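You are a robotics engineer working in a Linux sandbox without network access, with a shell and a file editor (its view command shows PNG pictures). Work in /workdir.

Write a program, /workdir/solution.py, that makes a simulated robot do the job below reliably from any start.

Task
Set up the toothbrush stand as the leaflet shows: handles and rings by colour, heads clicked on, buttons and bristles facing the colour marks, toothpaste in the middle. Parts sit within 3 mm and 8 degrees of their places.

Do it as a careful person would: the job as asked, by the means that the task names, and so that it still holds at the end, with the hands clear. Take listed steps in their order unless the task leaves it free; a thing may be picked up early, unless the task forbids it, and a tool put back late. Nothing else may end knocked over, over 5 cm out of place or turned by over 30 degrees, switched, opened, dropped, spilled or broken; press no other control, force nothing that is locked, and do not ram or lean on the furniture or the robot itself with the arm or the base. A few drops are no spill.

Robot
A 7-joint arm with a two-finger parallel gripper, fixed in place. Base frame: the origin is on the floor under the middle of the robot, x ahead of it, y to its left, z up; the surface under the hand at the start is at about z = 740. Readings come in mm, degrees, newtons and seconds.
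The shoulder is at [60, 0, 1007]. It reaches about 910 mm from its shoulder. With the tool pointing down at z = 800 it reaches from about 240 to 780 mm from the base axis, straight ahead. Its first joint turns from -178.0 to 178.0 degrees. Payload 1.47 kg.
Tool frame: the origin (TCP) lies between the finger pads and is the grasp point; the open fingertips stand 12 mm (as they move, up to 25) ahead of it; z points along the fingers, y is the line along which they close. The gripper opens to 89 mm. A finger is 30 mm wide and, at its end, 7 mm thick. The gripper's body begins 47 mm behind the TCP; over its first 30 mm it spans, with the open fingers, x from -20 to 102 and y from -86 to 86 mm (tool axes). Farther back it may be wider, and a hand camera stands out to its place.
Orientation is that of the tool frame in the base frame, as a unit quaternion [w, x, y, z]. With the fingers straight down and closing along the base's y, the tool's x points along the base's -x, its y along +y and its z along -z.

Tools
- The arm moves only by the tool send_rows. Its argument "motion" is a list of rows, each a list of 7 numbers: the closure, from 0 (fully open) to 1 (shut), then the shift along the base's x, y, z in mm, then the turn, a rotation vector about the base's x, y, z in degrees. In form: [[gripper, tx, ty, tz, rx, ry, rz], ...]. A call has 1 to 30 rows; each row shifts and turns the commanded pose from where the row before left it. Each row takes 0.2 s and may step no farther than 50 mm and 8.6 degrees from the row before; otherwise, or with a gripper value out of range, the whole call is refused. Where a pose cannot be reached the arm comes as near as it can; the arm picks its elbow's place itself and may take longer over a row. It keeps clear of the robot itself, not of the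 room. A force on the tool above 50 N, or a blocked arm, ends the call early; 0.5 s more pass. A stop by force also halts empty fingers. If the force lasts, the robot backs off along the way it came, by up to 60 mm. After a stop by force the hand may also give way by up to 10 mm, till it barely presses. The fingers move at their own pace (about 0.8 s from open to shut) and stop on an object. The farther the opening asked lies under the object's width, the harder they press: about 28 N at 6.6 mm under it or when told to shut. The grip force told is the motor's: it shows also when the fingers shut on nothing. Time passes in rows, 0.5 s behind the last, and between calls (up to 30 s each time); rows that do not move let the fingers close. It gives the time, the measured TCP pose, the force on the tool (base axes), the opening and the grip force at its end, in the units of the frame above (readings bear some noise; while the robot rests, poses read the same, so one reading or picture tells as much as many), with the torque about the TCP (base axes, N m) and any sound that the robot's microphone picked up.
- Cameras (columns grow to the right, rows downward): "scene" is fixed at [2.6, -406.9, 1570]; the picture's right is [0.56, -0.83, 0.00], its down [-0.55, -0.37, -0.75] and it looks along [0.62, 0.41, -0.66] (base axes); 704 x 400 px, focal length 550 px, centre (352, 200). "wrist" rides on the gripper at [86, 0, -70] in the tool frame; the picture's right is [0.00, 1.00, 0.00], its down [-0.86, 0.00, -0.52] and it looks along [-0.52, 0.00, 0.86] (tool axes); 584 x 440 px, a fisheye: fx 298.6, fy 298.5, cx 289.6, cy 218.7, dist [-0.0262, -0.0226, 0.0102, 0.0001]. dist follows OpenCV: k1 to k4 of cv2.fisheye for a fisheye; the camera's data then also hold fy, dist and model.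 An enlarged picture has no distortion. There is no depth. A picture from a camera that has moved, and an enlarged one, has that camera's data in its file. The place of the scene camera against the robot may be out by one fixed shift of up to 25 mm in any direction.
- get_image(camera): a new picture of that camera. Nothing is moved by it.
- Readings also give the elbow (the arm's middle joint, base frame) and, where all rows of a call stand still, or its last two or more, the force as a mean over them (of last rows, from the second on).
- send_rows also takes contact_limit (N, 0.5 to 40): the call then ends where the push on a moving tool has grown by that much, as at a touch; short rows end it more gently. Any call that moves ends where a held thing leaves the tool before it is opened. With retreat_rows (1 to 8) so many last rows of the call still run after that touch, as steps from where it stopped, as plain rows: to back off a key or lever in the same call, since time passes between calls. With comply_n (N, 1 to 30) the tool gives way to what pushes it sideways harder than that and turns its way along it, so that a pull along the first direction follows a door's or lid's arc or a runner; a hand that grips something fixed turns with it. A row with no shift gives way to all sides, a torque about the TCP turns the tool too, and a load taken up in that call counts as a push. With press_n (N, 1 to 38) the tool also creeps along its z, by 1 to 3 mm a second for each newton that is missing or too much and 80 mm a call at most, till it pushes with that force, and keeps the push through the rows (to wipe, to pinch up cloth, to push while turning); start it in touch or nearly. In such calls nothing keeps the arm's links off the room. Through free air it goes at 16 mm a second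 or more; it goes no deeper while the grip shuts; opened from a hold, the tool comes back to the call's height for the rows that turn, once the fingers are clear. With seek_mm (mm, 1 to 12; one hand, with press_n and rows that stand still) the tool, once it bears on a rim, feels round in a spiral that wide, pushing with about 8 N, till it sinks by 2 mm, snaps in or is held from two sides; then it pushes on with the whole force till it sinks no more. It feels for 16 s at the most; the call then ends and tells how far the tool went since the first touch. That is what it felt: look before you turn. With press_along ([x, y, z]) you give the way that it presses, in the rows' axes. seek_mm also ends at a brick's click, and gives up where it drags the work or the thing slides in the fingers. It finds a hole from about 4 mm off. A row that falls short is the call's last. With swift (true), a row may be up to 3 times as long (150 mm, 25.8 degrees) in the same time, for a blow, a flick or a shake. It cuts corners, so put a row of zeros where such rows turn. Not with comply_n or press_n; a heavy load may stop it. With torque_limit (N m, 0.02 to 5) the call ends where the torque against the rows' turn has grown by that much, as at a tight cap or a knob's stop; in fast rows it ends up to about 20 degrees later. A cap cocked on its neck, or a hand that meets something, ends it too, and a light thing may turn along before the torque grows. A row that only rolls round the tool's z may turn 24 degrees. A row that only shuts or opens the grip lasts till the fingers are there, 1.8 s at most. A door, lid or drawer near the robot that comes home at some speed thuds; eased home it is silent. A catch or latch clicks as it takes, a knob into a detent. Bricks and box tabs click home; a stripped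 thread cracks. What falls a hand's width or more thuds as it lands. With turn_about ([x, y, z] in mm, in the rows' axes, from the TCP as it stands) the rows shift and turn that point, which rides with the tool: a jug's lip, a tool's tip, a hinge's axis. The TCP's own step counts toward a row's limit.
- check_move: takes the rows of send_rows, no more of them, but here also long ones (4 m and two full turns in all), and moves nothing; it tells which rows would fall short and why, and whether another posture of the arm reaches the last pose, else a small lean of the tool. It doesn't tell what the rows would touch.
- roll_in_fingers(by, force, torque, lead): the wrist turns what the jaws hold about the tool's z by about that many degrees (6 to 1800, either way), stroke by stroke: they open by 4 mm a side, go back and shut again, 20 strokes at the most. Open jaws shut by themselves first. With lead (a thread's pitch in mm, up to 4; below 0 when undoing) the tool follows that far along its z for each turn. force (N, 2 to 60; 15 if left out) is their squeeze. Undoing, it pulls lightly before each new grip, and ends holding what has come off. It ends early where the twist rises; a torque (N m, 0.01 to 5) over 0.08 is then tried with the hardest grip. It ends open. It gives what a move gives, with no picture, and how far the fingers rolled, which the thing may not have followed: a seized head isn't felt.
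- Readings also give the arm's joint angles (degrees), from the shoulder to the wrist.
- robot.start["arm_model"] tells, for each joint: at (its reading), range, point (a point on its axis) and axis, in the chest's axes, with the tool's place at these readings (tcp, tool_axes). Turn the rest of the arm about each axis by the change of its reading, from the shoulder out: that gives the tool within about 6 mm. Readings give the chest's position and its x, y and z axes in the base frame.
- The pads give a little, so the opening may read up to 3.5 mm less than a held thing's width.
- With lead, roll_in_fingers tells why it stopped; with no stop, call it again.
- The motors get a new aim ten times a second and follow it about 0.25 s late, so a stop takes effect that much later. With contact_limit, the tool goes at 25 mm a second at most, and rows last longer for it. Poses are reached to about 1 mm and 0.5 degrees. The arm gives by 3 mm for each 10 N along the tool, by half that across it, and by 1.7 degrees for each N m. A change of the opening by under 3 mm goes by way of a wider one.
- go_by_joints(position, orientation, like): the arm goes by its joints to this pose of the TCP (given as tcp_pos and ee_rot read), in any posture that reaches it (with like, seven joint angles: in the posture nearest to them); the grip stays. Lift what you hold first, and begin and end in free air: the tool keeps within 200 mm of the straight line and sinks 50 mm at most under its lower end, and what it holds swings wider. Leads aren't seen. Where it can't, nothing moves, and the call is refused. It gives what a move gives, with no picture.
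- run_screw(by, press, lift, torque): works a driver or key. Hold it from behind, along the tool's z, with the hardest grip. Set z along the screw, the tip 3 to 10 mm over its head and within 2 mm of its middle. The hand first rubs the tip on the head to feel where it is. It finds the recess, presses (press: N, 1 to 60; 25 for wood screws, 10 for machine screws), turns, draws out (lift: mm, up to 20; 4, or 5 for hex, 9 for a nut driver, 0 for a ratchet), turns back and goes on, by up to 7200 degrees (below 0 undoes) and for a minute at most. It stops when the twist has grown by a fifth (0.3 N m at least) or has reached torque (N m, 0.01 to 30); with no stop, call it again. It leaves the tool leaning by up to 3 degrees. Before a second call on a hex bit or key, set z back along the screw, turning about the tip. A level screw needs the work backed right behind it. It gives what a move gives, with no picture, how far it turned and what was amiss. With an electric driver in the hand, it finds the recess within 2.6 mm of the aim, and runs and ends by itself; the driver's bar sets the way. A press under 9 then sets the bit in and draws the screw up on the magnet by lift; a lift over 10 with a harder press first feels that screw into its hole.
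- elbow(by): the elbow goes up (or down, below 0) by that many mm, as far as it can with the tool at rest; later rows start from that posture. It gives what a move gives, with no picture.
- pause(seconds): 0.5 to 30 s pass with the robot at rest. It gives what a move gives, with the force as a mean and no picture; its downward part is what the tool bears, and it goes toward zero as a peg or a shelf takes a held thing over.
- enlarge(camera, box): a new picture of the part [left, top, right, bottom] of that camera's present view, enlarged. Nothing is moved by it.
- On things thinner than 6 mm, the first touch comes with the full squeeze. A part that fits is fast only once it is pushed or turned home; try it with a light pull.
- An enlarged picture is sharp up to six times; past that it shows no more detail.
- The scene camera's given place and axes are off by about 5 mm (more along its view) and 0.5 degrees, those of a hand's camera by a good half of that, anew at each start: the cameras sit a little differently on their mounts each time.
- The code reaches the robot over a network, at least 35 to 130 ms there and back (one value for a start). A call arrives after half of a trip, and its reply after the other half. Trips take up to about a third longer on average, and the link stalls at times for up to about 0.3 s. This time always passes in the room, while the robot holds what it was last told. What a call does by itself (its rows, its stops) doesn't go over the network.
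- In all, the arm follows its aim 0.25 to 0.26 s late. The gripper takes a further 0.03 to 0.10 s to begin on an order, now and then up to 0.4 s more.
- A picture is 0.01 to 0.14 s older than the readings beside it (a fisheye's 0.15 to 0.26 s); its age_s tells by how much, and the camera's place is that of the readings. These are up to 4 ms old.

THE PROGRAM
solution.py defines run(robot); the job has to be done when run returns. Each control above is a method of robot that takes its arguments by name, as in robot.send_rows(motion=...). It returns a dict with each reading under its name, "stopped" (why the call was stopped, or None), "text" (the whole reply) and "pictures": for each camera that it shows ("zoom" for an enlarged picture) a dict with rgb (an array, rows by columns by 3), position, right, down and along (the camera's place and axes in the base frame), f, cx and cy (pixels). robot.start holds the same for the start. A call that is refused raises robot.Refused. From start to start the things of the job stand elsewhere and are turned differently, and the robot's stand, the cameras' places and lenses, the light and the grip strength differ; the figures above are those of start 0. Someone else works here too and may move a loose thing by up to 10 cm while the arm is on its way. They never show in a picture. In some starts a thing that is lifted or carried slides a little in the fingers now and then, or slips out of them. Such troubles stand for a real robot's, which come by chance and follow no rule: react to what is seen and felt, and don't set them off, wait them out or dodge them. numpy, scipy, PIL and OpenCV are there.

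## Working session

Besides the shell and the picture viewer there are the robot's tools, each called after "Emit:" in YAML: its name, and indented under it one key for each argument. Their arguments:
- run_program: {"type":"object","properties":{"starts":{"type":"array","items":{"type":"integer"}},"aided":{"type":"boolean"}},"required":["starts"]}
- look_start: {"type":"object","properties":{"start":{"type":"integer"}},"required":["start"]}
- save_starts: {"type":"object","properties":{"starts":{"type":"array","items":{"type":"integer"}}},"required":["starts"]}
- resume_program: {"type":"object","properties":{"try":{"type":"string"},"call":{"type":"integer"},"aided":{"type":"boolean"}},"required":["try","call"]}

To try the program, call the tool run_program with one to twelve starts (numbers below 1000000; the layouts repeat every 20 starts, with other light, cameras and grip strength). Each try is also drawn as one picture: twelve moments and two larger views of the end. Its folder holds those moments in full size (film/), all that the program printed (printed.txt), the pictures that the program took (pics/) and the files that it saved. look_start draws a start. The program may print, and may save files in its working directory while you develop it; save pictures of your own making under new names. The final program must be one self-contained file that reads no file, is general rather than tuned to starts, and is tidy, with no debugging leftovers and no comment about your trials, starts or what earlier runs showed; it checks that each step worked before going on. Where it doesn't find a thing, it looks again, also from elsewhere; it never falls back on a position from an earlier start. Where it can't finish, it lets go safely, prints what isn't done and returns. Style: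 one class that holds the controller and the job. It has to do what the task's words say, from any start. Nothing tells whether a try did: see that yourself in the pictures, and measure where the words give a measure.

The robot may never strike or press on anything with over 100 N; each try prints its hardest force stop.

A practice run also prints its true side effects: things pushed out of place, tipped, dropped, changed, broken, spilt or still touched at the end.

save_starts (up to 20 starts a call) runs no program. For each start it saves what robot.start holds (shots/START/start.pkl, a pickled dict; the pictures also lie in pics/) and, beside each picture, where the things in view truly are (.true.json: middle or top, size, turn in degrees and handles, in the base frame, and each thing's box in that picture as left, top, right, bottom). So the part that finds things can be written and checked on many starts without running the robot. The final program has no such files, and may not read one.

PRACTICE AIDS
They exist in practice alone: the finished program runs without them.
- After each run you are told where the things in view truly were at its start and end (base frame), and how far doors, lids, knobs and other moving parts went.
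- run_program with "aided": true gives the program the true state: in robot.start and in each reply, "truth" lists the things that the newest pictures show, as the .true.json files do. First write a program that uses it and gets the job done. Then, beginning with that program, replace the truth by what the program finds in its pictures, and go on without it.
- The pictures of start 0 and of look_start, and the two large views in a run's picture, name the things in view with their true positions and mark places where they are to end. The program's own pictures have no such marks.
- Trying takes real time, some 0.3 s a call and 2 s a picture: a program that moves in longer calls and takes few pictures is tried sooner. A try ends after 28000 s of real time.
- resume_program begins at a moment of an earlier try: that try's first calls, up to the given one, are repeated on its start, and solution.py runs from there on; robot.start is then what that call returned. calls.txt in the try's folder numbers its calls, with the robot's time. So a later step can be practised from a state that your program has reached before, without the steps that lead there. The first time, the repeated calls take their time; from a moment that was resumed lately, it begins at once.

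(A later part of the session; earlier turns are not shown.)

```bash
cd /workdir; cat src/c_plans.py; cat dev/wrap.py; cat dev/build.sh
```

```text
# --------------------------------------------------------------------------- grasps and clearances

# Ways to grip a standing and a lying part: the fingers' lean from its axis, how far above its foot
# their lowest corner is, how far its axis lies ahead of that corner, and a cost.
STANDING_GRIPS = dict(handle=((30, 100, 7, 0), (18, 100, 10.5, 0.1), (45, 100, 2, 0.2), (60, 100, -3, 0.8)),
                      ring=((15, 2, 8, 0), (25, 2, 4, 0.1), (35, 2, 1.7, 0.4), (45, 2, 0, 1.2)),
                      head=((20, 2.5, 5.6, 0), (30, 2.5, 2.7, 0.1), (40, 2.5, 0.8, 0.3), (50, 2.5, -0.5, 1.2)),
                      paste=((30, 88, 7, 0), (45, 84, 2, 0), (60, 84, -3, 0.2), (75, 84, -8, 0.5)))
LYING_GRIPS = dict(handle=((60, 40, 3.5, 0), (50, 38, 7.5, 0.2), (70, 40, -1, 0.3), (90, 42, -11, 0.5)),
                   ring=((88, 1.5, -7, 0), (78, 1.5, -2, 0)),
                   head=((60, 2.5, 10, 0), (50, 2.5, 14.3, 0.2), (88, 2.5, -4, 0.5)),
                   paste=((60, 60, 1, 0), (50, 60, 5, 0.1), (75, 60, -6, 0.2), (90, 60, -14, 0.5)))
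# How deep a part goes onto or into its host, and over how much of that it is a close fit.
DEPTH = dict(handle=30.0, ring=SHAFT_TOP - SHOULDER, head=SHAFT_TOP - NECK_TOP, paste=26.0)
ENTERED = dict(handle=10.0, ring=4.5, head=13.5, paste=10.0)
TOLERANCES = (2.5, 2.0, 5.0, 5.0)
APPROACH = dict(handle=80.0, ring=50.0, head=85.0, paste=80.0)
PICK_GAP, RELEASE_GAP, LIFT_GAP = 14.0, 10.0, 12.0
LEAST_GAP, TRAVEL_GAP = 3.5, 28.0


def lying(part):
    return tilt_of(part.pose) > 45


def axis_frame(axis, side):
    """Axes with a given z, and y as near to a given direction as that allows."""
    across = unit(np.cross(side, axis))
    return np.c_[across, np.cross(axis, across), axis]


def grasps_of(part):
    """Tool poses in the part's own frame, and their costs."""
    if lying(part):
        grips, azimuths = LYING_GRIPS[part.kind], [bearing(-part.pose[2, :3])]
    else:
        grips, azimuths = STANDING_GRIPS[part.kind], np.arange(0, 360, 10.0)
    azimuth, lean, low, ahead, cost = np.array([(azimuth, *grip) for grip in grips for azimuth in azimuths]).T
    rotations = leaning(azimuth, lean)
    corners = np.einsum("nij,nj->ni", spin(azimuth), np.c_[-ahead, 0 * low, low])
    tip = finger_joints(WIDTH[part.kind])[0][1]
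    return pose(corners - rotations @ [-FINGER_HALF_WIDTH, 0, tip], rotations), cost


def drawn_back(tools, distance):
    return shifted(tools, -distance * tools[..., :3, 2])


def gaps_of(points, radii, things, table, slack=0.0, hosts=()):
    """For each set of balls, the least gap to the table and the things.

    The slack is added where a ball may come close: to flat supports, and to the hosts.
    """
    radii, slack = (np.broadcast_to(each, points.shape[:-1]) for each in (radii, slack))
    gaps = np.minimum(points[..., 2] - table - radii + slack, 60)
    for thing in things:
        near = length(points - middle_of(thing)) - radii < thing.shape.reach + 60
        if near.any():
            round_parts, flat_parts = distance_to(thing, points[near])
            round_parts += slack[near] * any(thing is host for host in hosts)
            gaps[near] = np.minimum(gaps[near], np.minimum(round_parts, flat_parts + slack[near]) - radii[near])
    return gaps.min(axis=-1)


def hand_gaps(tools, opening, things, table, hosts=None):
    """With hosts given, the finger plates are at work and may come close to them and to the table."""
    balls, plates = hand_balls(opening)
    slack = 9.0 * (np.arange(len(balls)) < plates) * (hosts is not None)
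    return gaps_of(carried(tools, balls[:, :3]), balls[:, 3], things, table, slack, hosts or ())


def strain_of(joints, reached):
    """The cost of postures: near the end of the reach or of the roll, or with the wrist nearly straight."""
    cost = (joints[:, 6] / 130) ** 4 + (np.maximum(0, 35 - joints[:, 5]) / 22) ** 2
    cost += (np.maximum(0, 60 - joints[:, 3]) / 22) ** 2 + (np.maximum(0, 10 - joints[:, 1]) / 35) ** 2
    return np.where(reached & (joints[:, 5] > 12), cost, np.inf)


def crowding_of(gaps, wanted=18.0, least=LEAST_GAP):
    return np.where(gaps > least, 3 * (np.maximum(0, wanted - gaps) / (wanted - least)) ** 2, np.inf)


def paced(path, gaps):
    """Picks one pose a row from a fine path: slow near things and at both ends."""
    steps = length(np.diff(path[:, :3, 3], axis=0))
    turns = length(turn_between(path[:-1], path[1:]))
    done = np.cumsum(steps + 4 * turns)
    speeds = np.minimum(5 + 0.7 * np.maximum(gaps[1:], 0), np.sqrt(50 + 22 * np.minimum(done, done[-1] - done)))
    times = np.r_[0, np.cumsum(np.maximum(steps, 6 * turns) / np.minimum(speeds, 45) + 1e-9)]
    marks = np.interp(np.linspace(0, times[-1], int(times[-1]) + 2)[1:], times, np.arange(len(path)))
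    lower = np.minimum(marks.astype(int), len(path) - 2)
    return np.concatenate([between(path[index], path[index + 1], [mark - index]) for index, mark in zip(lower, marks)])


def straight(first, second, step):
    """Poses from the first (left out) to the second, at most a step apart."""
    span = max(length(second[:3, 3] - first[:3, 3]), 6 * length(turn_between(first, second)))
    return between(first, second, np.linspace(0, 1, int(span / step) + 2)[1:])




# ---- practice wrapper (not part of the final program)
import pickle, time, builtins, traceback
_f = open('log.txt', 'w'); _t0 = time.time(); _cases = []
np.set_printoptions(precision=1, suppress=True, linewidth=200)
def LOG(*a): builtins.print(*a, file=_f, flush=True)
def print(*a): builtins.print(*a); LOG('PRINT', *a)
class Proxy:
    def __init__(s, r): s._r = r; s.start = r.start; s.Refused = r.Refused; s.n = 0; s.truth = []; s.clock = 0; s.pics = 0
    def __getattr__(s, name):
        def call(**k):
            r = getattr(s._r, name)(**k); s.n += 1; s.clock = r.get('clock', s.clock)
            for cam, p in r['pictures'].items(): p['id'] = 'P%d' % s.pics; p['truth'] = r.get('truth'); s.pics += 1
            if 'tcp_pos' in r and not r['pictures']:
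                snd = [l for l in r['text'].split('\n') if 'sound' in l or 'hear' in l]
                LOG('   .%d %s%s t%.0f' % (s.n, name, len(k.get('motion', [])), s.clock), 'r%.0f' % (time.time() - _t0), k.get('contact_limit', ''), r['tcp_pos'], 'F', r['force'], 'op', r['opening'], 'q', np.round(r['joint angles']).astype(int), r['stopped'] or '', *snd)
            return r
        return call
def _state(j, t):
    return dict(kind=t.kind, colour=t.colour, pose=t.pose, lost=t.lost, faced=t.faced, seat=t.seat, host=[i for i, o in enumerate(j.things) if o is t.host])
def _vs_truth(t, truth):
    key = dict(stand='toothbrush stand', rack='brush head rack', paste='toothpaste dispenser', head='brush head', leaflet='leaflet', handle='%s toothbrush handle' % (t.colour,), ring='%s ring' % (t.colour,))[t.kind]
    T = [x for x in truth or [] if x['name'] == key]
    if not T or t.pose is None: return '?'
    m = middle_of(t) if t.kind != 'leaflet' else (t.pose @ [0, 96.5, 133, 1])[:3]; x = min(T, key=lambda x: length(m - x['centre']))
    return 'err %s yaw %.0f tilt %.0f/%s' % (m - x['centre'], wrapped(bearing(t.pose[:3, 0]) - x['yaw']) if t.kind not in ('ring', 'paste') else 0, tilt_of(t.pose), x['tilt'])
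class Logged(StandJob):
    def snap(s, what, thing, views, **k):
        return dict(what=what, thing=[i for i, o in enumerate(s.things) if o is thing][0], things=[_state(s, t) for t in s.things], held=s.held is thing, tool=s.tool, table=s.table, mount=s.mount.copy(), neutral=s.neutral, args=k,
                    views=[dict({a: b for a, b in v.picture.items() if a != 'rgb'}, tool=v.tool, opening=v.opening) for v in views])
    def measure(s, thing, views, *a, **k):
        c = s.snap('measure', thing, views, a=a, k=k); before = thing.pose
        ok = StandJob.measure(s, thing, views, *a, **k); c['ok'] = ok; c['result'] = thing.pose; _cases.append(c)
        LOG('M%d' % (len(_cases) - 1), thing.name, 'held' if thing is s.held else 'on ' + thing.host.kind if thing.host else '', views[-1].picture['id'], 'f%.0f' % views[-1].picture['f'], 'ok' if ok else 'FAIL', 'q %.2f %.2f' % thing.quality, 'moved', thing.pose[:3, 3] - before[:3, 3], turn_between(before, thing.pose), 'faced' * int(thing.faced), _vs_truth(thing, views[-1].picture['truth']))
        return ok
    def search(s, thing, views, *a, **k):
        c = s.snap('search', thing, views, a=a, k=k); r = StandJob.search(s, thing, views, *a, **k); c['result'] = r; _cases.append(c)
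        LOG('S%d' % (len(_cases) - 1), thing.name, '%.2f' % r[1], r[0] is not None and r[0][:3, 3], _vs_truth(SimpleNamespace(**dict(vars(thing), pose=r[0])), [t for v in views for t in v.picture['truth'] or []]))
        return r
    def calibrate(s):
        StandJob.calibrate(s); LOG('CAL', s.mount.round(2).tolist(), 'table %.2f' % s.table, s.stand.colour, s.stand.quality, s.stand.pose[:3, 3], '%.1f' % bearing(s.stand.pose[:3, 0]), _vs_truth(s.stand, [t for v in s.overview for t in v.picture['truth'] or []]))
    def close_view(s, *a, **k):
        v = StandJob.close_view(s, *a, **k); _cases.append(s.snap('view', s.stand, [v])); return v
    def glance(s):
        for t in s.things: t.glanced = None
        r = StandJob.glance(s); LOG('G', s.robot.n, [t.name for t in r], *['%s %.2f/%.1f' % (t.name, *t.glanced) for t in s.things if t.glanced and t.glanced[1] > .3]); return r
    def plan_for(s, part, place):
        p = StandJob.plan_for(s, part, place); LOG('PLAN', part.name, *(('to', p.host.name if p.host else 'table', 'lean %.0f cost %.1f' % (180 - tilt_of(p.grasp), p.cost), p.goal[:3, 3]) if p else ('NONE',))); return p
    def misfit(s, place):
        m = StandJob.misfit(s, place); LOG('FIT', place.colour, place.kind, m); return m
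def run(robot):
    r = Proxy(robot)
    try: Logged(r).work()
    except Exception: LOG(traceback.format_exc()); builtins.print('CRASHED, see log')
    finally:
        pickle.dump(_cases, open('cases.pkl', 'wb')); LOG('END real %.0f cpu %.0f calls %d pics %d clock %.0f' % (time.time() - _t0, time.process_time(), r.n, r.pics, r.clock))
cd /workdir; cat src/[a-d]_*.py > solution.py; [ "$1" = final ] || cat dev/wrap.py >> solution.py; python -m py_compile solution.py; rm -rf __pycache__
```

```bash
cd /workdir; sed -n 1,340p src/d_job.py
```

```text
# --------------------------------------------------------------------------- the job

TABLE_HEIGHT = 740.0
SHOULDER_SPOT = np.array([60.0, 0.0, 0.0])
# Wide views of the table: azimuth, radius and height over the table of the tool, and its lean.
SURVEYS = (((32, 540, 320, 45), (0, 540, 320, 45), (-32, 540, 320, 45),
            (-36, 410, 320, 22), (0, 410, 320, 22), (36, 410, 320, 22)),
           ((48, 620, 270, 30), (16, 660, 270, 30), (-16, 660, 270, 30), (-48, 620, 270, 30),
            (-55, 420, 270, 15), (-18, 420, 270, 15), (18, 420, 270, 15), (55, 420, 270, 15)))
TELLTALE = dict(leaflet="paper", rack="blue", paste="green", head="white")
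FIXED = 1e-4
TURNS = np.arange(0, 360, 10.0)


class StandJob:
    """The controller and the job. A step that goes wrong raises RuntimeError and is tried anew."""

    def __init__(self, robot):
        self.robot, self.chain = robot, arm_chain(robot.start)
        self.random = np.random.default_rng(0)
        self.table, self.mount, self.neutral = TABLE_HEIGHT, np.zeros(6), None
        self.leaflet, self.stand, self.rack = new_thing("leaflet"), new_thing("stand", ("mark",) * 4), new_thing("rack")
        self.handles = {colour: new_thing("handle", colour) for colour in COLOURS}
        self.rings = {colour: new_thing("ring", colour) for colour in COLOURS}
        self.heads, self.paste = [new_thing("head") for _ in PEGS], new_thing("paste")
        self.things = [self.leaflet, self.stand, *self.handles.values(), self.paste, self.rack,
                       *self.heads, *self.rings.values()]
        self.places, self.overview = [], []
        self.held, self.hold, self.opening = None, None, FULL_OPENING
        self.note(robot.start)
        self.aim = self.tool

    # ----------------------------------------------------------------------- moving

    def note(self, reply):
        self.reading = reply
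        self.tool = pose(reply["tcp_pos"], Rotation.from_quat(np.roll(reply["ee_rot"], -1)).as_matrix())
        if self.held:
            self.held.pose = self.tool @ self.hold

    def follow(self, path, rests=0, **options):
        """Sends one pose a row, then some rows of rest. Returns whether a touch stopped the tool."""
        path = np.array([self.aim, *path] + [path[-1]] * rests)
        rows = np.c_[np.full(len(path) - 1, 1 - self.opening / FULL_OPENING),
                     np.diff(path[:, :3, 3], axis=0), turn_between(path[:-1], path[1:])]
        for first in range(0, len(rows), 30):
            self.note(self.robot.send_rows(motion=rows[first:first + 30].tolist(), **options))
            stopped = self.reading["stopped"]
            if stopped:
                break
        short = length(self.tool[:3, 3] - path[-1, :3, 3]) > 7 or length(turn_between(self.tool, path[-1])) > 3
        self.aim = self.tool if stopped or short else path[-1]
        if self.held and (self.reading["opening"] < 4 or "left the tool" in (stopped or "")):
            self.check_hold()
        if short and not stopped:
            raise RuntimeError("the arm fell short of its aim")
        return bool(stopped)

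    def check_hold(self):
        self.note(self.robot.pause(seconds=2))
        if self.reading["opening"] < 4:
            part, self.held = self.held, None
            part.lost, part.host = True, None
            raise RuntimeError(f"the {part.name} slipped out of the fingers")

    def slide(self, target, step=10.0, **options):
        return self.follow(straight(self.aim, target, step), **options)

    def settle(self, target, tolerance=0.5):
        """Trims the aim till the measured pose is the target."""
        for _ in range(6):
            miss = target[:3, 3] - self.tool[:3, 3]
            if length(miss * [1, 1, 0.7]) < tolerance:
                break
            trim = between(self.tool, target, [0.5])[0] @ np.linalg.inv(self.tool)
            self.slide(trim @ self.aim, rests=1)
        self.aim = target

    def open_to(self, opening):
        if opening != self.opening:
            self.opening = opening
            self.follow([self.aim])

    def known(self, *but):
        return [thing for thing in self.things if not thing.lost and all(thing is not other for other in but)]

    def gaps_along(self, path, joints, headroom=0.0):
        """At each pose, the least gap from the arm, the hand and its load to the things and the table."""
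        things, floor = self.known(self.held), self.table + headroom
        gaps = np.minimum(hand_gaps(path, self.reading["opening"], things, floor),
                          gaps_of(*arm_balls(self.chain, joints), things, floor))
        if self.held:
            gaps = np.minimum(gaps, gaps_of(carried(path @ self.hold, self.held.shape.skin), 0, things, floor))
        return gaps

    def route(self, target):
        """A low and clear way to a pose: straight up or back, across by the joints, and straight in."""
        ends = np.array([self.aim, target])
        far = length(ends[1, :2, 3] - ends[0, :2, 3]) > 100
        lowest = max(*ends[:, 2, 3], self.table + 215 * (far and not self.held))
        rises, level = np.array([0, 30, 60, 100, 150, 210, 270]), np.array([1, 1, 0])
        behind, inward = -unit(ends[:, :3, 2] * level), unit((SHOULDER_SPOT - ends[:, :3, 3]) * level)
        asides = np.array([0 * inward, 50 * inward, 110 * behind, 130 * inward])
        corners = np.repeat(shifted(ends, asides)[None], len(rises), axis=0)
        corners[..., 2, 3] = lowest + rises[:, None, None]
        postures, reached = inverse(self.chain, np.concatenate([ends, corners.reshape(-1, 4, 4)]))
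        tolls = np.where((reached & (postures[:, 5] > 8))[2:].reshape(corners.shape[:3]), 0.4 * length(asides), np.inf)
        prices = rises[:, None, None] + tolls[:, :, None, 0] + tolls[:, None, :, 1]
        vias, best = postures[2:].reshape(corners.shape[:3] + (7,)), (np.inf, None, None)
        for rise, out, back in zip(*np.unravel_index(np.argsort(prices, axis=None), prices.shape)):
            if prices[rise, out, back] >= best[0]:
                break
            first, second = vias[rise, out, 0], vias[rise, back, 1]
            cruise = np.linspace(first, second, int(np.abs(second - first).max()) + 2)
            across = forward(self.chain, cruise)[0]
            up, down = straight(self.aim, across[0], 8), straight(across[-1], target, 8)
            path = np.concatenate([[self.aim], up, across[1:], down])
            gaps = self.gaps_along(path, np.concatenate([np.linspace(postures[0], first, len(up) + 1), cruise[1:],
                                                         np.linspace(second, postures[1], len(down))]))
            steps = np.r_[0, length(np.diff(path[:, :3, 3], axis=0)) + length(turn_between(path[:-1], path[1:]))]
            cost = prices[rise, out, back] + np.sum(steps * np.maximum(0, TRAVEL_GAP - gaps) ** 2) / 40
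            if cost < best[0] and gaps.min() > min(LEAST_GAP, gaps[0] - 1, gaps[-1] - 1):
                best = cost, path, gaps
        if best[1] is None:
            raise RuntimeError("there is no clear way")
        return best[1:]

    def travel(self, target):
        """Turning makes the elbow sink, so it is put up again after each stretch."""
        path, gaps = self.route(target)
        turned_by = np.r_[0, np.cumsum(length(turn_between(path[:-1], path[1:])))]
        cuts = np.searchsorted(turned_by, np.linspace(0, turned_by[-1], int(turned_by[-1] / 70) + 2)[1:-1])
        for first, end in zip([0, *cuts], [*(cuts + 1), len(path)]):
            if self.follow(paced(path[first:end], gaps[first:end]), rests=2 * (end == len(path))):
                raise RuntimeError("the arm was stopped on its way")
            if self.drift() > 18:
                self.note(self.robot.elbow(by=300))

    def drift(self):
        """How far the joints have wandered from the posture that the plans count on."""
        return np.abs(inverse(self.chain, self.aim[None])[0][0] - self.reading["joint angles"]).max()

    def take_posture(self, target):
        """Goes up into free air, and on by the joints into the elbow-up posture at a pose."""
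        self.slide(shifted(self.aim, UP * max(0, self.table + 360 - self.aim[2, 3])), step=25)
        self.note(self.robot.go_by_joints(position=target[:3, 3].tolist(),
                                          orientation=np.roll(Rotation.from_matrix(target[:3, :3]).as_quat(), 1).tolist(),
                                          like=inverse(self.chain, target[None])[0][0].tolist()))
        self.aim = target
        self.follow([target], rests=1)

    # ----------------------------------------------------------------------- looking

    def view_of(self, picture):
        view = new_view(picture, self.neutral, self.tool, self.reading["opening"])
        aim_view(view, self.mount)
        return view

    def wide_picture(self):
        return self.robot.get_image(camera="wrist")["pictures"]["wrist"]

    def enlarged(self, middle, half):
        """An enlarged picture of a square of sights, given as their slopes against the camera's axis."""
        lens, steps = self.robot.start["pictures"]["wrist"], np.linspace(-half, half, 9)
        sights = np.stack(np.meshgrid(middle[0] + steps, middle[1] + steps, [1.0]), axis=-1)[:, :, 0]
        pixels = project(SimpleNamespace(picture=lens, origin=np.zeros(3), axes=np.eye(3)), sights)
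        box = [pixels[:, 0, 0].max(), pixels[0, :, 1].max(), pixels[:, -1, 0].min(), pixels[-1, :, 1].min()]
        box = np.clip(box, 0, lens["rgb"].shape[1::-1] * 2).tolist()
        return self.view_of(self.robot.enlarge(camera="wrist", box=box)["pictures"]["zoom"])

    def broad_views(self):
        return [self.enlarged((across, -0.3), 0.5) for across in (-0.44, 0.44)]

    def close_view(self, points, margin=14.0):
        """An enlarged picture that takes in the points."""
        local = (carried(np.linalg.inv(self.tool), points) - CAMERA_PLACE) @ CAMERA_AXES.T
        slopes = np.clip(local[:, :2] / np.maximum(local[:, 2:], 30), -0.85, 0.85)
        half = np.clip(np.ptp(slopes, axis=0).max() / 2 + margin / max(local[:, 2].min(), 60), 0.16, 0.9)
        return self.enlarged((slopes.min(axis=0) + slopes.max(axis=0)) / 2, half)

    def viewpoint(self, thing, azimuth, slant, distance=290.0):
        """A clear, reachable pose above all loose things, from which the camera looks nearly as asked."""
        grid = np.array([(a, s, d) for a in np.arange(0, 360, 15) for s in (2, 14, 27, 40)
                         for d in distance * np.array([0.8, 1, 1.25])])
        sights, rotations = leaning(grid[:, 0], grid[:, 1])[:, :, 2], leaning(grid[:, 0], grid[:, 1] + 15)
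        cameras = middle_of(thing) - sights * grid[:, 2:]
        tools = pose(cameras - rotations @ CAMERA_PLACE, rotations)
        joints, reached = inverse(self.chain, tools)
        cost = strain_of(joints, reached) + 6 * length(sights - leaning(azimuth, slant)[:, 2])
        cost += np.abs(grid[:, 2] - distance) / 90 + length(turn_between(tools, self.aim)) / 200
        good = np.flatnonzero(np.isfinite(cost))
        cost[good] += crowding_of(self.gaps_along(tools[good], joints[good], 150), 40, 20)
        blockers = [other for other in self.known(thing, self.held) if other.kind != "ring" and other is not thing.host
                    and other.host is not thing and thing is not self.stand]
        for share in (0.15, 0.5, 0.9):
            spot = carried(thing.pose, UP[None] * share * HEIGHT.get(thing.kind, 20))
            lines = spot + unit(cameras[good] - spot)[:, None] * np.arange(20, 220, 8)[:, None]
            cost[good] += 1.2 * (gaps_of(lines, 6, blockers, -np.inf) < 0)
        if not np.isfinite(cost.min()):
            raise RuntimeError(f"there is no view of the {thing.name}")
        return tools[np.argmin(cost)]

    def look_at(self, thing, aside=0.0):
        """Goes to where a thing shows well, its front most of all, and takes an enlarged picture."""
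        azimuth, slant = bearing(middle_of(thing) - SHOULDER_SPOT), 14
        if thing.kind in ("handle", "head", "paste") and not lying(thing):
            slant = 40
            if thing.kind != "paste" and not thing.lost and thing.faced:
                azimuth = bearing(thing.pose[:3, 1])
        elif thing.host:
            slant = 40
        self.travel(self.viewpoint(thing, azimuth + aside, slant))
        points = carried(thing.pose, thing.shape.corners)
        if thing.host and thing.host.kind == "handle":
            points = np.r_[points, carried(thing.host.pose, circle(13.5, 85, 8))]
        return self.close_view(points, margin=14 + 16 * thing.lost)

    def shift(self, thing, old_pose):
        """Takes along what sits on a thing whose pose has been revised."""
        for guest in self.known():
            if guest.host is thing and old_pose is not None:
                before, guest.pose = guest.pose, thing.pose @ np.linalg.inv(old_pose) @ guest.pose
                self.shift(guest, before)

    def resting(self, thing):
        """A thing's pose, put right by what it rests on."""
        position, side, axis = thing.pose[:3, 3], thing.pose[:3, 1], thing.pose[:3, 2]
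        if thing is self.held:
            return thing.pose
        if thing.host:
            return pose((thing.host.pose @ pose(thing.seat))[:3, 3], axis_frame(thing.host.pose[:3, 2], side))
        if lying(thing):
            return pose([*position[:2], self.table + WIDTH[thing.kind] / 2], axis_frame(unit(axis * [1, 1, 0]), side))
        return pose([*position[:2], self.table], axis_frame(UP, side))

    def leeway(self, thing):
        """How far a thing may be off as it rests: along and about the axes of a frame, through a pivot."""
        turning = 8 if thing.kind not in ("ring", "paste") else FIXED
        frame, pivot = np.eye(3), thing.pose[:3, 3]
        if thing is self.held:
            frame, pivot = axis_frame(thing.pose[:3, 2], self.tool[:3, 1]), carried(self.tool, 12 * UP[None])[0]
            freedom = 1.0, 0.5, 2, 0.5, 0.5 if thing.kind == "ring" else 3, turning / 4
        elif lying(thing):
            frame, pivot = axis_frame(thing.pose[:3, 2], np.cross(UP, thing.pose[:3, 2])), middle_of(thing)
            freedom = 0.5, 4, 4, 8, 1.5, turning * 2
        elif thing.host is None:
            freedom = 4, 4, 0.1, FIXED, FIXED, turning
        elif thing.host.kind == "handle":
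            freedom = 0.3, 0.3, 3, 0.5, 0.5, turning
        else:
            freedom = 1.5, 1.5, 0.3, 0.3, 0.3, turning
        return np.array(freedom, float), frame, pivot

    def measure(self, thing, views, roam=0.0, respin=True):
        """Fits a thing to views, after a search round its pose if it may roam. Tells whether it is there."""
        before, others = thing.pose, self.known(thing)
        others = [other for other in others if other.host is not thing or thing.kind == "handle"]
        thing.pose = self.resting(thing)
        grounds = [open_ground(view, thing, draw(view, others)) for view in views]
        if roam and thing.host is None:
            freedom, frame, _ = self.leeway(thing)
            jitter = np.r_[freedom[:5], 0 if thing.kind in WIDTH else 0.5] * roam
            thing.pose, _ = climb(thing.shape, thing.pose[None], views, grounds, np.r_[jitter, 0], self.random, frame)
            thing.pose = self.resting(thing)
        if roam and respin and thing.kind in ("handle", "head"):
            freedom, frame, pivot = self.leeway(thing)
            if thing.kind == "handle":
                fit(thing, views, others, np.r_[freedom[:5], FIXED], frame, pivot)
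            thing.faced = face_front(thing, views, grounds) > dict(handle=20, head=8)[thing.kind]
        freedom, frame, pivot = self.leeway(thing)
        freedom[5] = freedom[5] if respin else min(freedom[5], 1.0)
        share, _ = fit(thing, views, others, freedom, frame, pivot)
        score = agreement(thing.shape, thing.pose[None], views, grounds)[0][0]
        thing.quality = share, score
        if share < 0.25 or thing.lost and score < 0.2:
            thing.pose = before
            return False
        self.shift(thing, before)
        return True

    def search(self, thing, views, banned=()):
        """The best pose for a thing anywhere on the table, standing or lying, and its agreement."""
        others = [other for other in self.known(thing) if not rests_on(other, thing)]
        grounds = [open_ground(view, thing, draw(view, others), anywhere=True) for view in views]
        size = length(np.ptp(thing.shape.corners, axis=0)[:2])
        attitudes = [(pose(UP * self.table)[None].repeat(2000, axis=0), [5 + size / 25] * 2 + [0, 0, 0, 10, 0])]
        if thing.kind in WIDTH and thing.pose is not None:
            level = turn([90 - 1.5 * (thing.kind == "head"), 0, 0]) @ spin(self.random.uniform(0, 360, 3000))
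            attitudes.append((pose(UP * (self.table + WIDTH[thing.kind] / 2), level), [6, 6, 0, 0, 0, 12, 30]))
        colour = thing.colour[0] if thing is self.stand else TELLTALE.get(thing.kind, thing.colour)
        best = None, -1.0
        for poses, jitter in attitudes:
            poses = seed_poses(thing.shape, colour, poses, views, grounds, self.random)
            middles = carried(poses, thing.shape.middle[None])
            radius = length(middles[:, 0, :2] - SHOULDER_SPOT[:2])
            kept = (radius > 230) & (radius < 1100) & (wood_round(poses[:, :3, 3], 40 + size / 4, views) > 0.25)
            kept &= gaps_of(middles, 3, others, -np.inf) > 0
            for spot in banned:
                kept &= length(middles[:, 0] - spot) > 25
            if kept.any():
                found = climb(thing.shape, poses[kept], views, grounds, np.array(jitter), self.random)
                best = max(best, found, key=lambda each: each[1])
        return best

    def survey(self, stations):
        self.overview = []
        for azimuth, radius, height, lean in stations:
            target = pose(spin(azimuth) @ [radius, 0, self.table + height] + SHOULDER_SPOT, leaning(azimuth, lean))
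            if self.neutral is None:
                self.take_posture(target)
                self.neutral = neutral_of(self.wide_picture()["rgb"])
            else:
                self.travel(target)
            self.overview += self.broad_views()
        return self.overview

    def guesses(self, thing):
        """Poses at which a lost thing is worth a close look, from ever wider searches."""
        banned = []
        for stations in (None, *SURVEYS):
            views = self.survey(stations) if stations else self.broad_views()
            for _ in range(3 if stations else 1):
                guess, score = self.search(thing, views, banned)
                if score < (0.15 if stations else 0.35):
                    break
                banned.append(carried(guess, thing.shape.middle[None])[0])
                yield guess

    def examine(self, thing, roam):
        """Looks at a thing from close by, from more sides if need be. Tells whether it is where it was thought."""
        views = []
        for aside in (0, 70, -70, 140):
            views.append(self.look_at(thing, aside))
            if thing.host and thing.host.kind == "handle":
                self.measure(thing.host, views, respin=False)
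            if not self.measure(thing, views, roam, respin=True):
                return False
            thing.lost = False
            if thing.kind in WIDTH and lying(thing):
                if aside:
```

```bash
cd /workdir; sed -n 340,680p src/d_job.py; cat dev/cases.py dev/ev.py dev/t3.py dev/ed.py
```

```text
                if aside:
                    break
            elif thing.faced or thing.kind not in ("handle", "head"):
                break
        return True

    def locate(self, thing):
        """Measures a thing where it should be; failing that, wherever it can be found."""
        if not thing.lost and self.examine(thing, roam=0 if thing.host and thing.faced else 1):
            return
        if thing.host:
            self.locate(thing.host)
            if self.examine(thing, roam=1):
                return
        thing.lost, thing.host, thing.faced = True, None, False
        for guess in self.guesses(thing):
            if thing is self.rack and thing.pose is not None and guess[:3, 0] @ thing.pose[:3, 0] < 0:
                guess = guess @ pose(rotation=spin(180.0))
            before, thing.pose = thing.pose, guess
            self.shift(thing, before)
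            if self.examine(thing, roam=1.5):
                return
            thing.lost = True
        raise RuntimeError(f"the {thing.name} is nowhere to be seen")

    def glance(self):
        """Checks in a wide picture that the things in sight have stayed put; returns those that have not."""
        view = self.view_of(self.wide_picture())
        drawing, moved = draw(view, self.known()), []
        for thing in self.known(self.held):
            if thing.kind != "ring" and thing.host is None and length(middle_of(thing) - view.origin) < 650:
                score, seen = agreement(thing.shape, thing.pose[None], [view], [open_ground(view, thing, drawing)])
                thing.glanced = score[0], seen[0]
                if seen[0] > 0.6 and score[0] < 0:
                    moved.append(thing)
        return moved

    # ----------------------------------------------------------------------- getting to know the table

    def explore(self):
        """Finds the things in broad views, and calibrates the camera's mount on the stand."""
        views, doubtful = self.survey(SURVEYS[0]), []
        for thing in self.things:
            thing.lost = True
        for thing in self.things:
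            if thing.kind != "head":
                guess, score = self.search(thing, views)
                thing.pose, thing.lost = (guess, False) if score > 0.1 else (None, True)
                if score < 0.35 and thing.kind in ("handle", "paste"):
                    doubtful.append(thing)
        self.locate(self.stand)
        self.calibrate()
        self.locate(self.rack)
        for head, x in zip(self.heads, PEGS):
            head.host, head.seat, head.lost = self.rack, [x, 0, RACK_TOP], False
            head.pose = self.rack.pose @ pose(head.seat)
        for thing in doubtful:
            self.attempt(self.locate, thing)

    def calibrate(self):
        """Reads the marks' colours, and fits the stand and the camera's mount to views from several sides."""
        stand, views = self.stand, []
        outward = bearing(stand.pose[:3, 3] - SHOULDER_SPOT)
        marks = np.concatenate([part.corners for part in stand.shape.pieces if part.weight > 1])
        for aside, slant, distance in ((0, 10, 300), (-80, 40, 300), (-60, 2, 240), (0, 40, 380), (60, 2, 240), (80, 40, 300)):
            self.travel(self.viewpoint(stand, outward + aside, slant, distance))
            views.append(self.close_view(carried(stand.pose, marks), margin=22))
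        patches = carried(stand.pose, marks.reshape(len(SOCKETS), -1, 3).mean(axis=1))[:, None] + circle(4, 0, 8)
        likes = sum(np.array([sampled(colour_map(view, colour), project(view, patches)).mean(axis=1)
                              for colour in COLOURS]).T for view in views)
        stand.colour = tuple(COLOURS[index] for index in linear_sum_assignment(-likes)[1])
        stand.shape = shape_of("stand", stand.colour)
        views += self.overview
        for search in (10, 3):
            share, _ = fit(stand, views, self.known(stand), [10, 10, 5, FIXED, FIXED, 3], search=search, mount=self.mount)
        stand.quality = share, 0
        if share < 0.3:
            raise RuntimeError("the stand's marks don't fit")
        for thing in self.known(stand):
            thing.pose = shifted(thing.pose, UP * (stand.pose[2, 3] - self.table))
        self.table = stand.pose[2, 3]

    # ----------------------------------------------------------------------- planning

    def effort(self, tools, part, gap, host, depth):
        """The cost of gripping or releasing a part at each of the tool poses, with the ways there and back."""
        _, first, back = np.unique(np.round(tools.reshape(-1, 16), 2) + 0.0, axis=0, return_index=True, return_inverse=True)
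        work = tools.reshape(-1, 4, 4)[first]
        stops = [work, drawn_back(work, APPROACH[part.kind]), shifted(work, UP * (depth + LIFT_GAP))]
        joints, reached = inverse(self.chain, np.concatenate(stops))
        cost = strain_of(joints, reached).reshape(len(stops), -1).max(axis=0)
        good = np.flatnonzero(np.isfinite(cost))
        things = self.known(part)
        hosts = [thing for thing in things if host and host.kind == "handle" and (thing is host or thing.host is host)]
        gaps = gaps_of(*arm_balls(self.chain, joints[good]), things, self.table) - 6
        for distance in (0, 15, 35, 60):
            gaps = np.minimum(gaps, hand_gaps(drawn_back(work[good], distance), WIDTH[part.kind] + gap,
                                              things, self.table, hosts))
        cost[good] += crowding_of(gaps)
        return cost[back].reshape(tools.shape[:-2])

    def plan(self, part, goals, costs, host):
        """The cheapest grasp and goal with which a part can be both taken and set down, or None."""
        grasps, grasp_costs = grasps_of(part)
        grasp_costs = grasp_costs + self.effort(part.pose @ grasps, part, PICK_GAP, part.host, self.depth_in(part, part.host))
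        usable = np.isfinite(grasp_costs)
        if not usable.any():
            return None
        grasps, tools = grasps[usable], goals[:, None] @ grasps[usable]
        totals = grasp_costs[usable] + np.reshape(costs, (-1, 1))
        totals = totals + self.effort(tools, part, RELEASE_GAP, host, self.depth_in(part, host))
        totals += np.abs(wrapped(bearing(tools[..., :3, 1]) - bearing((part.pose @ grasps)[:, :3, 1]))) / 300
        goal, grasp = np.unravel_index(np.argmin(totals), totals.shape)
        if np.isfinite(totals[goal, grasp]):
            return SimpleNamespace(grasp=grasps[grasp], goal=goals[goal], host=host, cost=totals[goal, grasp])
        return None

    @staticmethod
    def depth_in(part, host):
        return DEPTH[part.kind] if host else 0.0

    def free_spots(self, part):
        """The roomiest spots of bare table within easy reach."""
        spots = np.array([spin(azimuth) @ [radius, 0, self.table] + SHOULDER_SPOT
                          for azimuth in range(-45, 46, 5) for radius in (400, 440, 480, 520)])
        cost = 3 * np.maximum(0, 60 - gaps_of(spots[:, None] + UP * 10, 60, self.known(part), -np.inf))
        cost += 0.2 * length(spots - part.pose[:3, 3]) + 0.3 * np.abs(length(spots[:, :2] - SHOULDER_SPOT[:2]) - 480)
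        bare = np.minimum(*[wood_round(spots, radius, self.overview) for radius in (20, 45)])
        return spots[np.argsort(cost + 600 * np.maximum(0, 0.8 - bare))[:3]]

    def plan_for(self, part, place):
        """Straight to its place if that can be done; else onto the table, turned so that it then can."""
        goal = self.goal_of(place)
        if part.kind in ("ring", "paste"):
            plan = self.plan(part, goal @ pose(rotation=spin(TURNS)), 0 * TURNS, place.host)
        else:
            plan = None if lying(part) else self.plan(part, goal[None], 0, place.host)
        if plan:
            return plan
        spots, goal_side = self.free_spots(part), goal[:3, 3] - SHOULDER_SPOT
        wanted = bearing(goal[:3, 0]) - bearing(goal_side) + bearing(spots - SHOULDER_SPOT)
        goals = pose(spots[:, None], spin((wanted[:, None] + TURNS).ravel()).reshape(len(spots), -1, 3, 3))
        costs = np.add.outer(5 + 0.2 * np.arange(len(spots)), (wrapped(TURNS) / 70) ** 2 * (not lying(part)))
        return self.plan(part, goals.reshape(-1, 4, 4), costs, None)

    def easiest_head(self, place):
        """Of the heads that are left, the one that is easiest to bring to a place."""
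        free = [head for head in self.heads if all(head is not other.part for other in self.places)]
        for head in free:
            if not head.lost and not head.faced:
                self.locate(head)
        plans = [None if head.lost else self.plan_for(head, place) for head in free]
        return free[np.argmin([plan.cost if plan else np.inf for plan in plans])]

    # ----------------------------------------------------------------------- handling

    def grip(self, part, grasp):
        """Comes along the fingers after a last look, and closes them on a part."""
        width, planned = WIDTH[part.kind], part.pose
        self.open_to(width + PICK_GAP)
        self.travel(drawn_back(planned @ grasp, APPROACH[part.kind]))
        view = self.close_view(carried(planned, part.shape.corners))
        if not self.measure(part, [view], respin=False) or length(part.pose[:3, 3] - planned[:3, 3]) > 5:
            raise RuntimeError(f"the {part.name} is no longer where it was")
        target = part.pose @ grasp
        self.slide(drawn_back(target, APPROACH[part.kind] - 5))
        if self.slide(target, step=5, contact_limit=5) and length(self.tool[:3, 3] - target[:3, 3]) > 3:
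            raise RuntimeError(f"the fingers met something on their way to the {part.name}")
        self.settle(target, 0.7)
        self.open_to(0.0)
        if not width - 9 < self.reading["opening"] < width + 2:
            raise RuntimeError(f"the fingers missed the {part.name}")
        self.held, self.hold = part, np.linalg.inv(grasp)

    def lift(self, part):
        rise, part.host = self.depth_in(part, part.host) + LIFT_GAP, None
        self.slide(shifted(self.aim, UP * rise), step=6)

    def sight_in_hand(self, part, goal, host):
        """Measures the held part, and a handle below it; returns the tool pose that brings it to its goal."""
        view = self.close_view(np.r_[carried(part.pose, part.shape.corners), carried(goal, circle(14, -15, 8))], margin=8)
        if self.measure(part, [view]) or self.measure(part, [view], roam=2, respin=False):
            self.hold = np.linalg.inv(self.tool) @ part.pose
        if host and host.kind == "handle":
            seat = np.linalg.inv(host.pose) @ goal
            if not self.measure(host, [view], respin=False):
                raise RuntimeError(f"the {host.name} isn't where it was")
            goal = pose((host.pose @ seat)[:3, 3], goal[:3, :3])
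        return goal @ np.linalg.inv(self.hold)

    def set_down(self, part, goal, host):
        """Lowers the held part onto its host or the table by feel; tries beside the spot where it is blocked."""
        depth, entered = self.depth_in(part, host), ENTERED[part.kind] if host else 8
        self.travel(shifted(goal @ np.linalg.inv(self.hold), UP * (depth + LIFT_GAP)))
        nudge = np.zeros(3)
        for attempt in range(7):
            target = shifted(self.sight_in_hand(part, goal, host), nudge)
            above = shifted(target, UP * (depth + 4))
            self.slide(above, step=5, rests=1, contact_limit=8)
            self.settle(above)
            self.slide(shifted(target, -6 * UP), step=2, contact_limit=4)
            if self.tool[2, 3] - target[2, 3] < entered:
                break
            nudge = spin(140.0 * attempt) @ [1.2 + 0.25 * attempt, 0, 0]
            self.slide(shifted(target, UP * (depth + LIFT_GAP)), step=5, rests=2)
        else:
            raise RuntimeError(f"the {part.name} won't go in")
        if part.kind == "head" and host:
            self.click(target, 16)
        part.host = host

    def click(self, target, force):
        """Presses a head home on its shaft."""
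        for limit in (force, force + 8):
            self.slide(shifted(self.aim, UP * (target[2, 3] - 12 - self.aim[2, 3])), step=1, contact_limit=limit)
            if self.tool[2, 3] - target[2, 3] < 1.5:
                break

    def let_go(self, part):
        self.held = None
        self.open_to(WIDTH[part.kind] + RELEASE_GAP)
        self.slide(drawn_back(self.aim, APPROACH[part.kind]), step=8)

    # ----------------------------------------------------------------------- the steps

    def lay_out(self):
        """The places of the parts, step by step as in the leaflet, the farthest of each step first."""
        sockets = sorted(zip(SOCKETS, self.stand.colour),
                         key=lambda each: -length((self.stand.pose @ [each[0], 0, 0, 1])[:2] - SHOULDER_SPOT[:2]))
        for kind, parts, height in (("handle", self.handles, SOCKET_FLOOR), ("ring", self.rings, SHOULDER),
                                    ("head", {}, NECK_TOP)):
            for x, colour in sockets:
                host, seat = (self.stand, [x, 0, height]) if kind == "handle" else (self.handles[colour], [0, 0, height])
                self.places.append(SimpleNamespace(kind=kind, colour=colour, part=parts.get(colour), host=host,
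                                                   seat=seat, done=False))
        self.places.append(SimpleNamespace(kind="paste", colour="middle", part=self.paste, host=self.stand,
                                           seat=[0, 0, SOCKET_FLOOR], done=False))

    def goal_of(self, place):
        """On the host's seat and along its axis, with the front toward the marks."""
        frame = axis_frame(place.host.pose[:3, 2], self.stand.pose[:3, 1])
        return pose((place.host.pose @ pose(place.seat))[:3, 3], frame)

    def misfit(self, place):
        """How far a place's part is off: sideways, in height, in tilt and in spin."""
        offset = np.linalg.inv(self.goal_of(place)) @ place.part.pose
        turning = abs(bearing(offset[:3, 0])) * (place.kind in ("handle", "head"))
        return np.array([length(offset[:2, 3]), abs(offset[2, 3]), tilt_of(offset), turning])

    def fill(self, place):
        """Works on a place till its part is seen to sit right."""
        part = place.part = place.part or self.easiest_head(place)
        for _ in range(5):
            self.locate(part)
            place.done = bool(np.all(self.misfit(place) < TOLERANCES))
            if place.done:
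                return
            for thing in self.glance():
                self.locate(thing)
            plan = self.plan_for(part, place)
            if not plan:
                raise RuntimeError(f"the {part.name} can't be gripped where it is")
            self.grip(part, plan.grasp)
            if part.kind == "head" and part.host is place.host:
                target = self.goal_of(place) @ plan.grasp
                self.slide(shifted(target, UP * (self.aim[2, 3] - target[2, 3])), step=6)
                self.click(target, 22)
            else:
                self.lift(part)
                self.set_down(part, plan.goal, plan.host)
            self.let_go(part)
        raise RuntimeError(f"the {part.name} still doesn't sit right")

    def recover(self):
        """After a setback: stands what is held on the table, and draws the hand back."""
        part = self.held
        if part:
            goals = pose(self.free_spots(part)[:, None], spin(TURNS)).reshape(-1, 4, 4)
            tools = goals @ np.linalg.inv(self.hold)
            costs = self.effort(tools, part, RELEASE_GAP, None, 0) + length(turn_between(tools, self.aim)) / 100
            self.set_down(part, goals[np.argmin(costs)], None)
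            self.let_go(part)
        else:
            self.open_to(self.opening or self.reading["opening"] + RELEASE_GAP)
            if self.aim[2, 3] < self.table + 250:
                self.slide(drawn_back(self.aim, 50))
        if self.drift() > 45:
            self.take_posture(pose([500, 0, self.table + 360], leaning(0.0, 22.0)))

    def attempt(self, step, *arguments):
        """Runs a step, and makes things safe if it fails. Tells whether it went through."""
        for action in (lambda: step(*arguments), self.recover, self.recover, self.recover):
            try:
                action()
                return action != self.recover
            except (RuntimeError, self.robot.Refused) as setback:
                print(f"Setback: {setback}.")
        return False

    def set_up(self):
        """Goes through the leaflet's steps; within a step, what fails is taken up again after the rest."""
        for kind in ("handle", "ring", "head", "paste"):
            for _ in range(4):
                for number, place in enumerate(self.places):
                    earlier = [other for other in self.places[:number] if other.colour == place.colour]
                    if place.kind == kind and not place.done and all(other.done for other in earlier):
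                        if not self.attempt(self.fill, place) and kind == "head" and place.part:
                            place.part = place.part if place.part.host is place.host else None

    def inspect(self):
        """Looks at all parts once more, since a later step may have disturbed an earlier one."""
        for place in sorted(self.places, key=lambda each: each.colour):
            if place.done:
                place.done = self.attempt(self.locate, place.part) and bool(np.all(self.misfit(place) < TOLERANCES))

    def work(self):
        if not any(self.attempt(self.explore) for _ in range(3)):
            print("Not done: the stand and the rack were not found, so nothing was set up.")
            return
        self.lay_out()
        for _ in range(3):
            self.set_up()
            self.inspect()
            if all(place.done for place in self.places):
                break
        self.attempt(self.withdraw)
        undone = [f"{place.colour} {place.kind}" for place in self.places if not place.done]
        print("Not done: " + ", ".join(undone) + "." if undone else "The stand is set up.")

    def withdraw(self):
        if self.held:
            self.recover()
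        self.travel(self.viewpoint(self.stand, bearing(self.stand.pose[:3, 3]), 30, 420))


def run(robot):
    StandJob(robot).work()
exec(open('/workdir/dev/common.py').read())
_w=open('/workdir/dev/wrap.py').read(); exec(_w[_w.index('def _vs_truth'):_w.index('class Logged')])
class Run:
    def __init__(s,d):
        s.d=glob.glob('/workdir/runs/'+d+'*')[0]; s.C=pickle.load(open(s.d+'/cases.pkl','rb'))
        s.files=[f for f in sorted(glob.glob(s.d+'/pics/*.png'),key=lambda f:int(os.path.basename(f).split('_')[0])) if not os.path.basename(f).startswith('000')]
        ids=sorted({v['id'] for c in s.C for v in c['views']})
        s.old={i:k for k,i in enumerate(ids)} if not ids[0].startswith('P') else None
    def rgb(s,i): return cv2.imread(s.files[s.old[i] if s.old else int(i[1:])])[...,::-1].copy()
    def job(s,n):
        c=s.C[n]; j=StandJob(SimpleNamespace(start=pickle.load(open('/workdir/shots/0/start.pkl','rb'))))
        for t,st in zip(j.things,c['things']):
            t.colour=st['colour']; t.shape=shape_of(t.kind,t.colour); t.pose=st['pose']; t.lost=st['lost']; t.faced=st['faced']; t.host=j.things[st['host'][0]] if st['host'] else None
        for t,st in zip(j.things,c['things']):
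            t.seat=st.get('seat')
            if t.host and t.seat is None:
                l=(np.linalg.inv(t.host.pose)@t.pose)[:3,3]
                t.seat={'handle':[min(SOCKETS,key=lambda x:abs(x-l[0])),0,22],'paste':[0,0,22],'ring':[0,0,SHOULDER],'head':[min(PEGS,key=lambda x:abs(x-l[0])),0,RACK_TOP] if t.host.kind=='rack' else [0,0,NECK_TOP]}[t.kind]
        j.table,j.mount,j.neutral,j.tool=c['table'],c['mount'].copy(),c['neutral'],c['tool']; th=j.things[c['thing']]
        if c['held']: j.held=th
        V=[]
        for v in c['views']:
            w=new_view(dict(v,rgb=s.rgb(v['id'])),j.neutral,v['tool'],v['opening']); aim_view(w,j.mount); V.append(w)
        return j,th,V,c
    def show(s,ns,out='a',cols=4,scale=.62,result=True,crop=None):
        ims=[]
        for n in ns:
            j,t,V,c=s.job(n); v=V[-1]
            if result and c['what']=='measure': t.pose=c['result']
            im=overlay(v,[t],j.known(t)) if c['what']=='measure' else v.picture['rgb'][...,::-1].copy()
            if crop:
                u=project(v,carried(t.pose,np.array([crop[0]],float)))[0]; h=crop[1]*v.picture['f']/length(middle_of(t)-v.origin)
                im=cv2.resize(cv2.getRectSubPix(im,(int(2*h),int(2*h)),tuple(u)),(584,584),interpolation=cv2.INTER_CUBIC)
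            cv2.putText(im,str(n),(5,30),0,1,(255,0,0),2); ims.append(im)
        mont(ims,'/workdir/view/%s.png'%out,cols,scale)
# replay logged measures: python dev/ev.py run kind[,kind] [max per class] [show]
exec(open('/workdir/dev/cases.py').read())
import collections
kinds=sys.argv[2].split(','); mx=int(sys.argv[3]) if len(sys.argv)>3 else 6; ims=[]
for d in sys.argv[1].split(','):
  R=Run(d); cnt=collections.Counter()
  for n,c in enumerate(R.C):
    if c['what']!='measure': continue
    st=c['things'][c['thing']]
    if st['kind'] not in kinds: continue
    cl=(st['kind'],'held' if c['held'] else c['things'][st['host'][0]]['kind'] if st['host'] else 'table', 'near' if length(c['tool'][:3,3]-st['pose'][:3,3])<(230 if st['kind'] in('handle','paste') else 130) else 'far','lost'*st['lost'])
    if os.environ.get('CL') and os.environ['CL'] not in ' '.join(cl): continue
    cnt[cl]+=1
    if cnt[cl]>mx: continue
    j,t,V,c=R.job(n); t0=time.time(); ok=j.measure(t,V,*c['args']['a'],**c['args']['k'])
    print(d[-3:],n,t.name,*cl[1:],'ok' if ok else 'FAIL','q %.2f %.2f'%t.quality,'faced'*int(t.faced),_vs_truth(t,V[-1].picture['truth']),'%.1fs'%(time.time()-t0))
    if len(sys.argv)>4:
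        v=V[-1]; im=overlay(v,[t],j.known(t)); u=project(v,carried(t.pose,t.shape.corners)); m=(u.min(0)+u.max(0))/2; h=min(np.ptp(u,axis=0).max()/2+15,292)
        im=cv2.resize(cv2.getRectSubPix(im,(int(2*h),int(2*h)),tuple(m)),(360,360),interpolation=cv2.INTER_CUBIC); cv2.putText(im,str(n),(5,25),0,.8,(255,0,0),2); ims.append(im)
if ims: mont(ims[:16],'/workdir/view/%s.png'%sys.argv[4],4)
exec(open('/workdir/dev/cases.py').read())
for d in sys.argv[1:]:
    R=Run(d); j,t,V,c=R.job(0); T=[x for v in V for x in v.picture['truth'] or []]; t0=time.time(); out=d
    for t in j.things:
        if t.kind=='head': continue
        g,s=j.search(t,V)
        if s>.1: t.pose,t.lost=g,False
        print(d,t.name,'%.2f'%s,_vs_truth(t,T),'%.1f'%(time.time()-t0))
A='/workdir/src/a_shapes.py'; B='/workdir/src/b_vision.py'; C='/workdir/src/c_plans.py'; D='/workdir/src/d_job.py'; W='/workdir/dev/wrap.py'
def sub(f,a,b,n=1):
    s=open(f).read(); assert s.count(a)>=1,(f,a); open(f,'w').write(s.replace(a,b) if n==0 else s.replace(a,b,n))
def span(f,a,z,b):
    s=open(f).read(); i=s.index(a); k=s.index(z,i+1); open(f,'w').write(s[:i]+b+s[k:])
```

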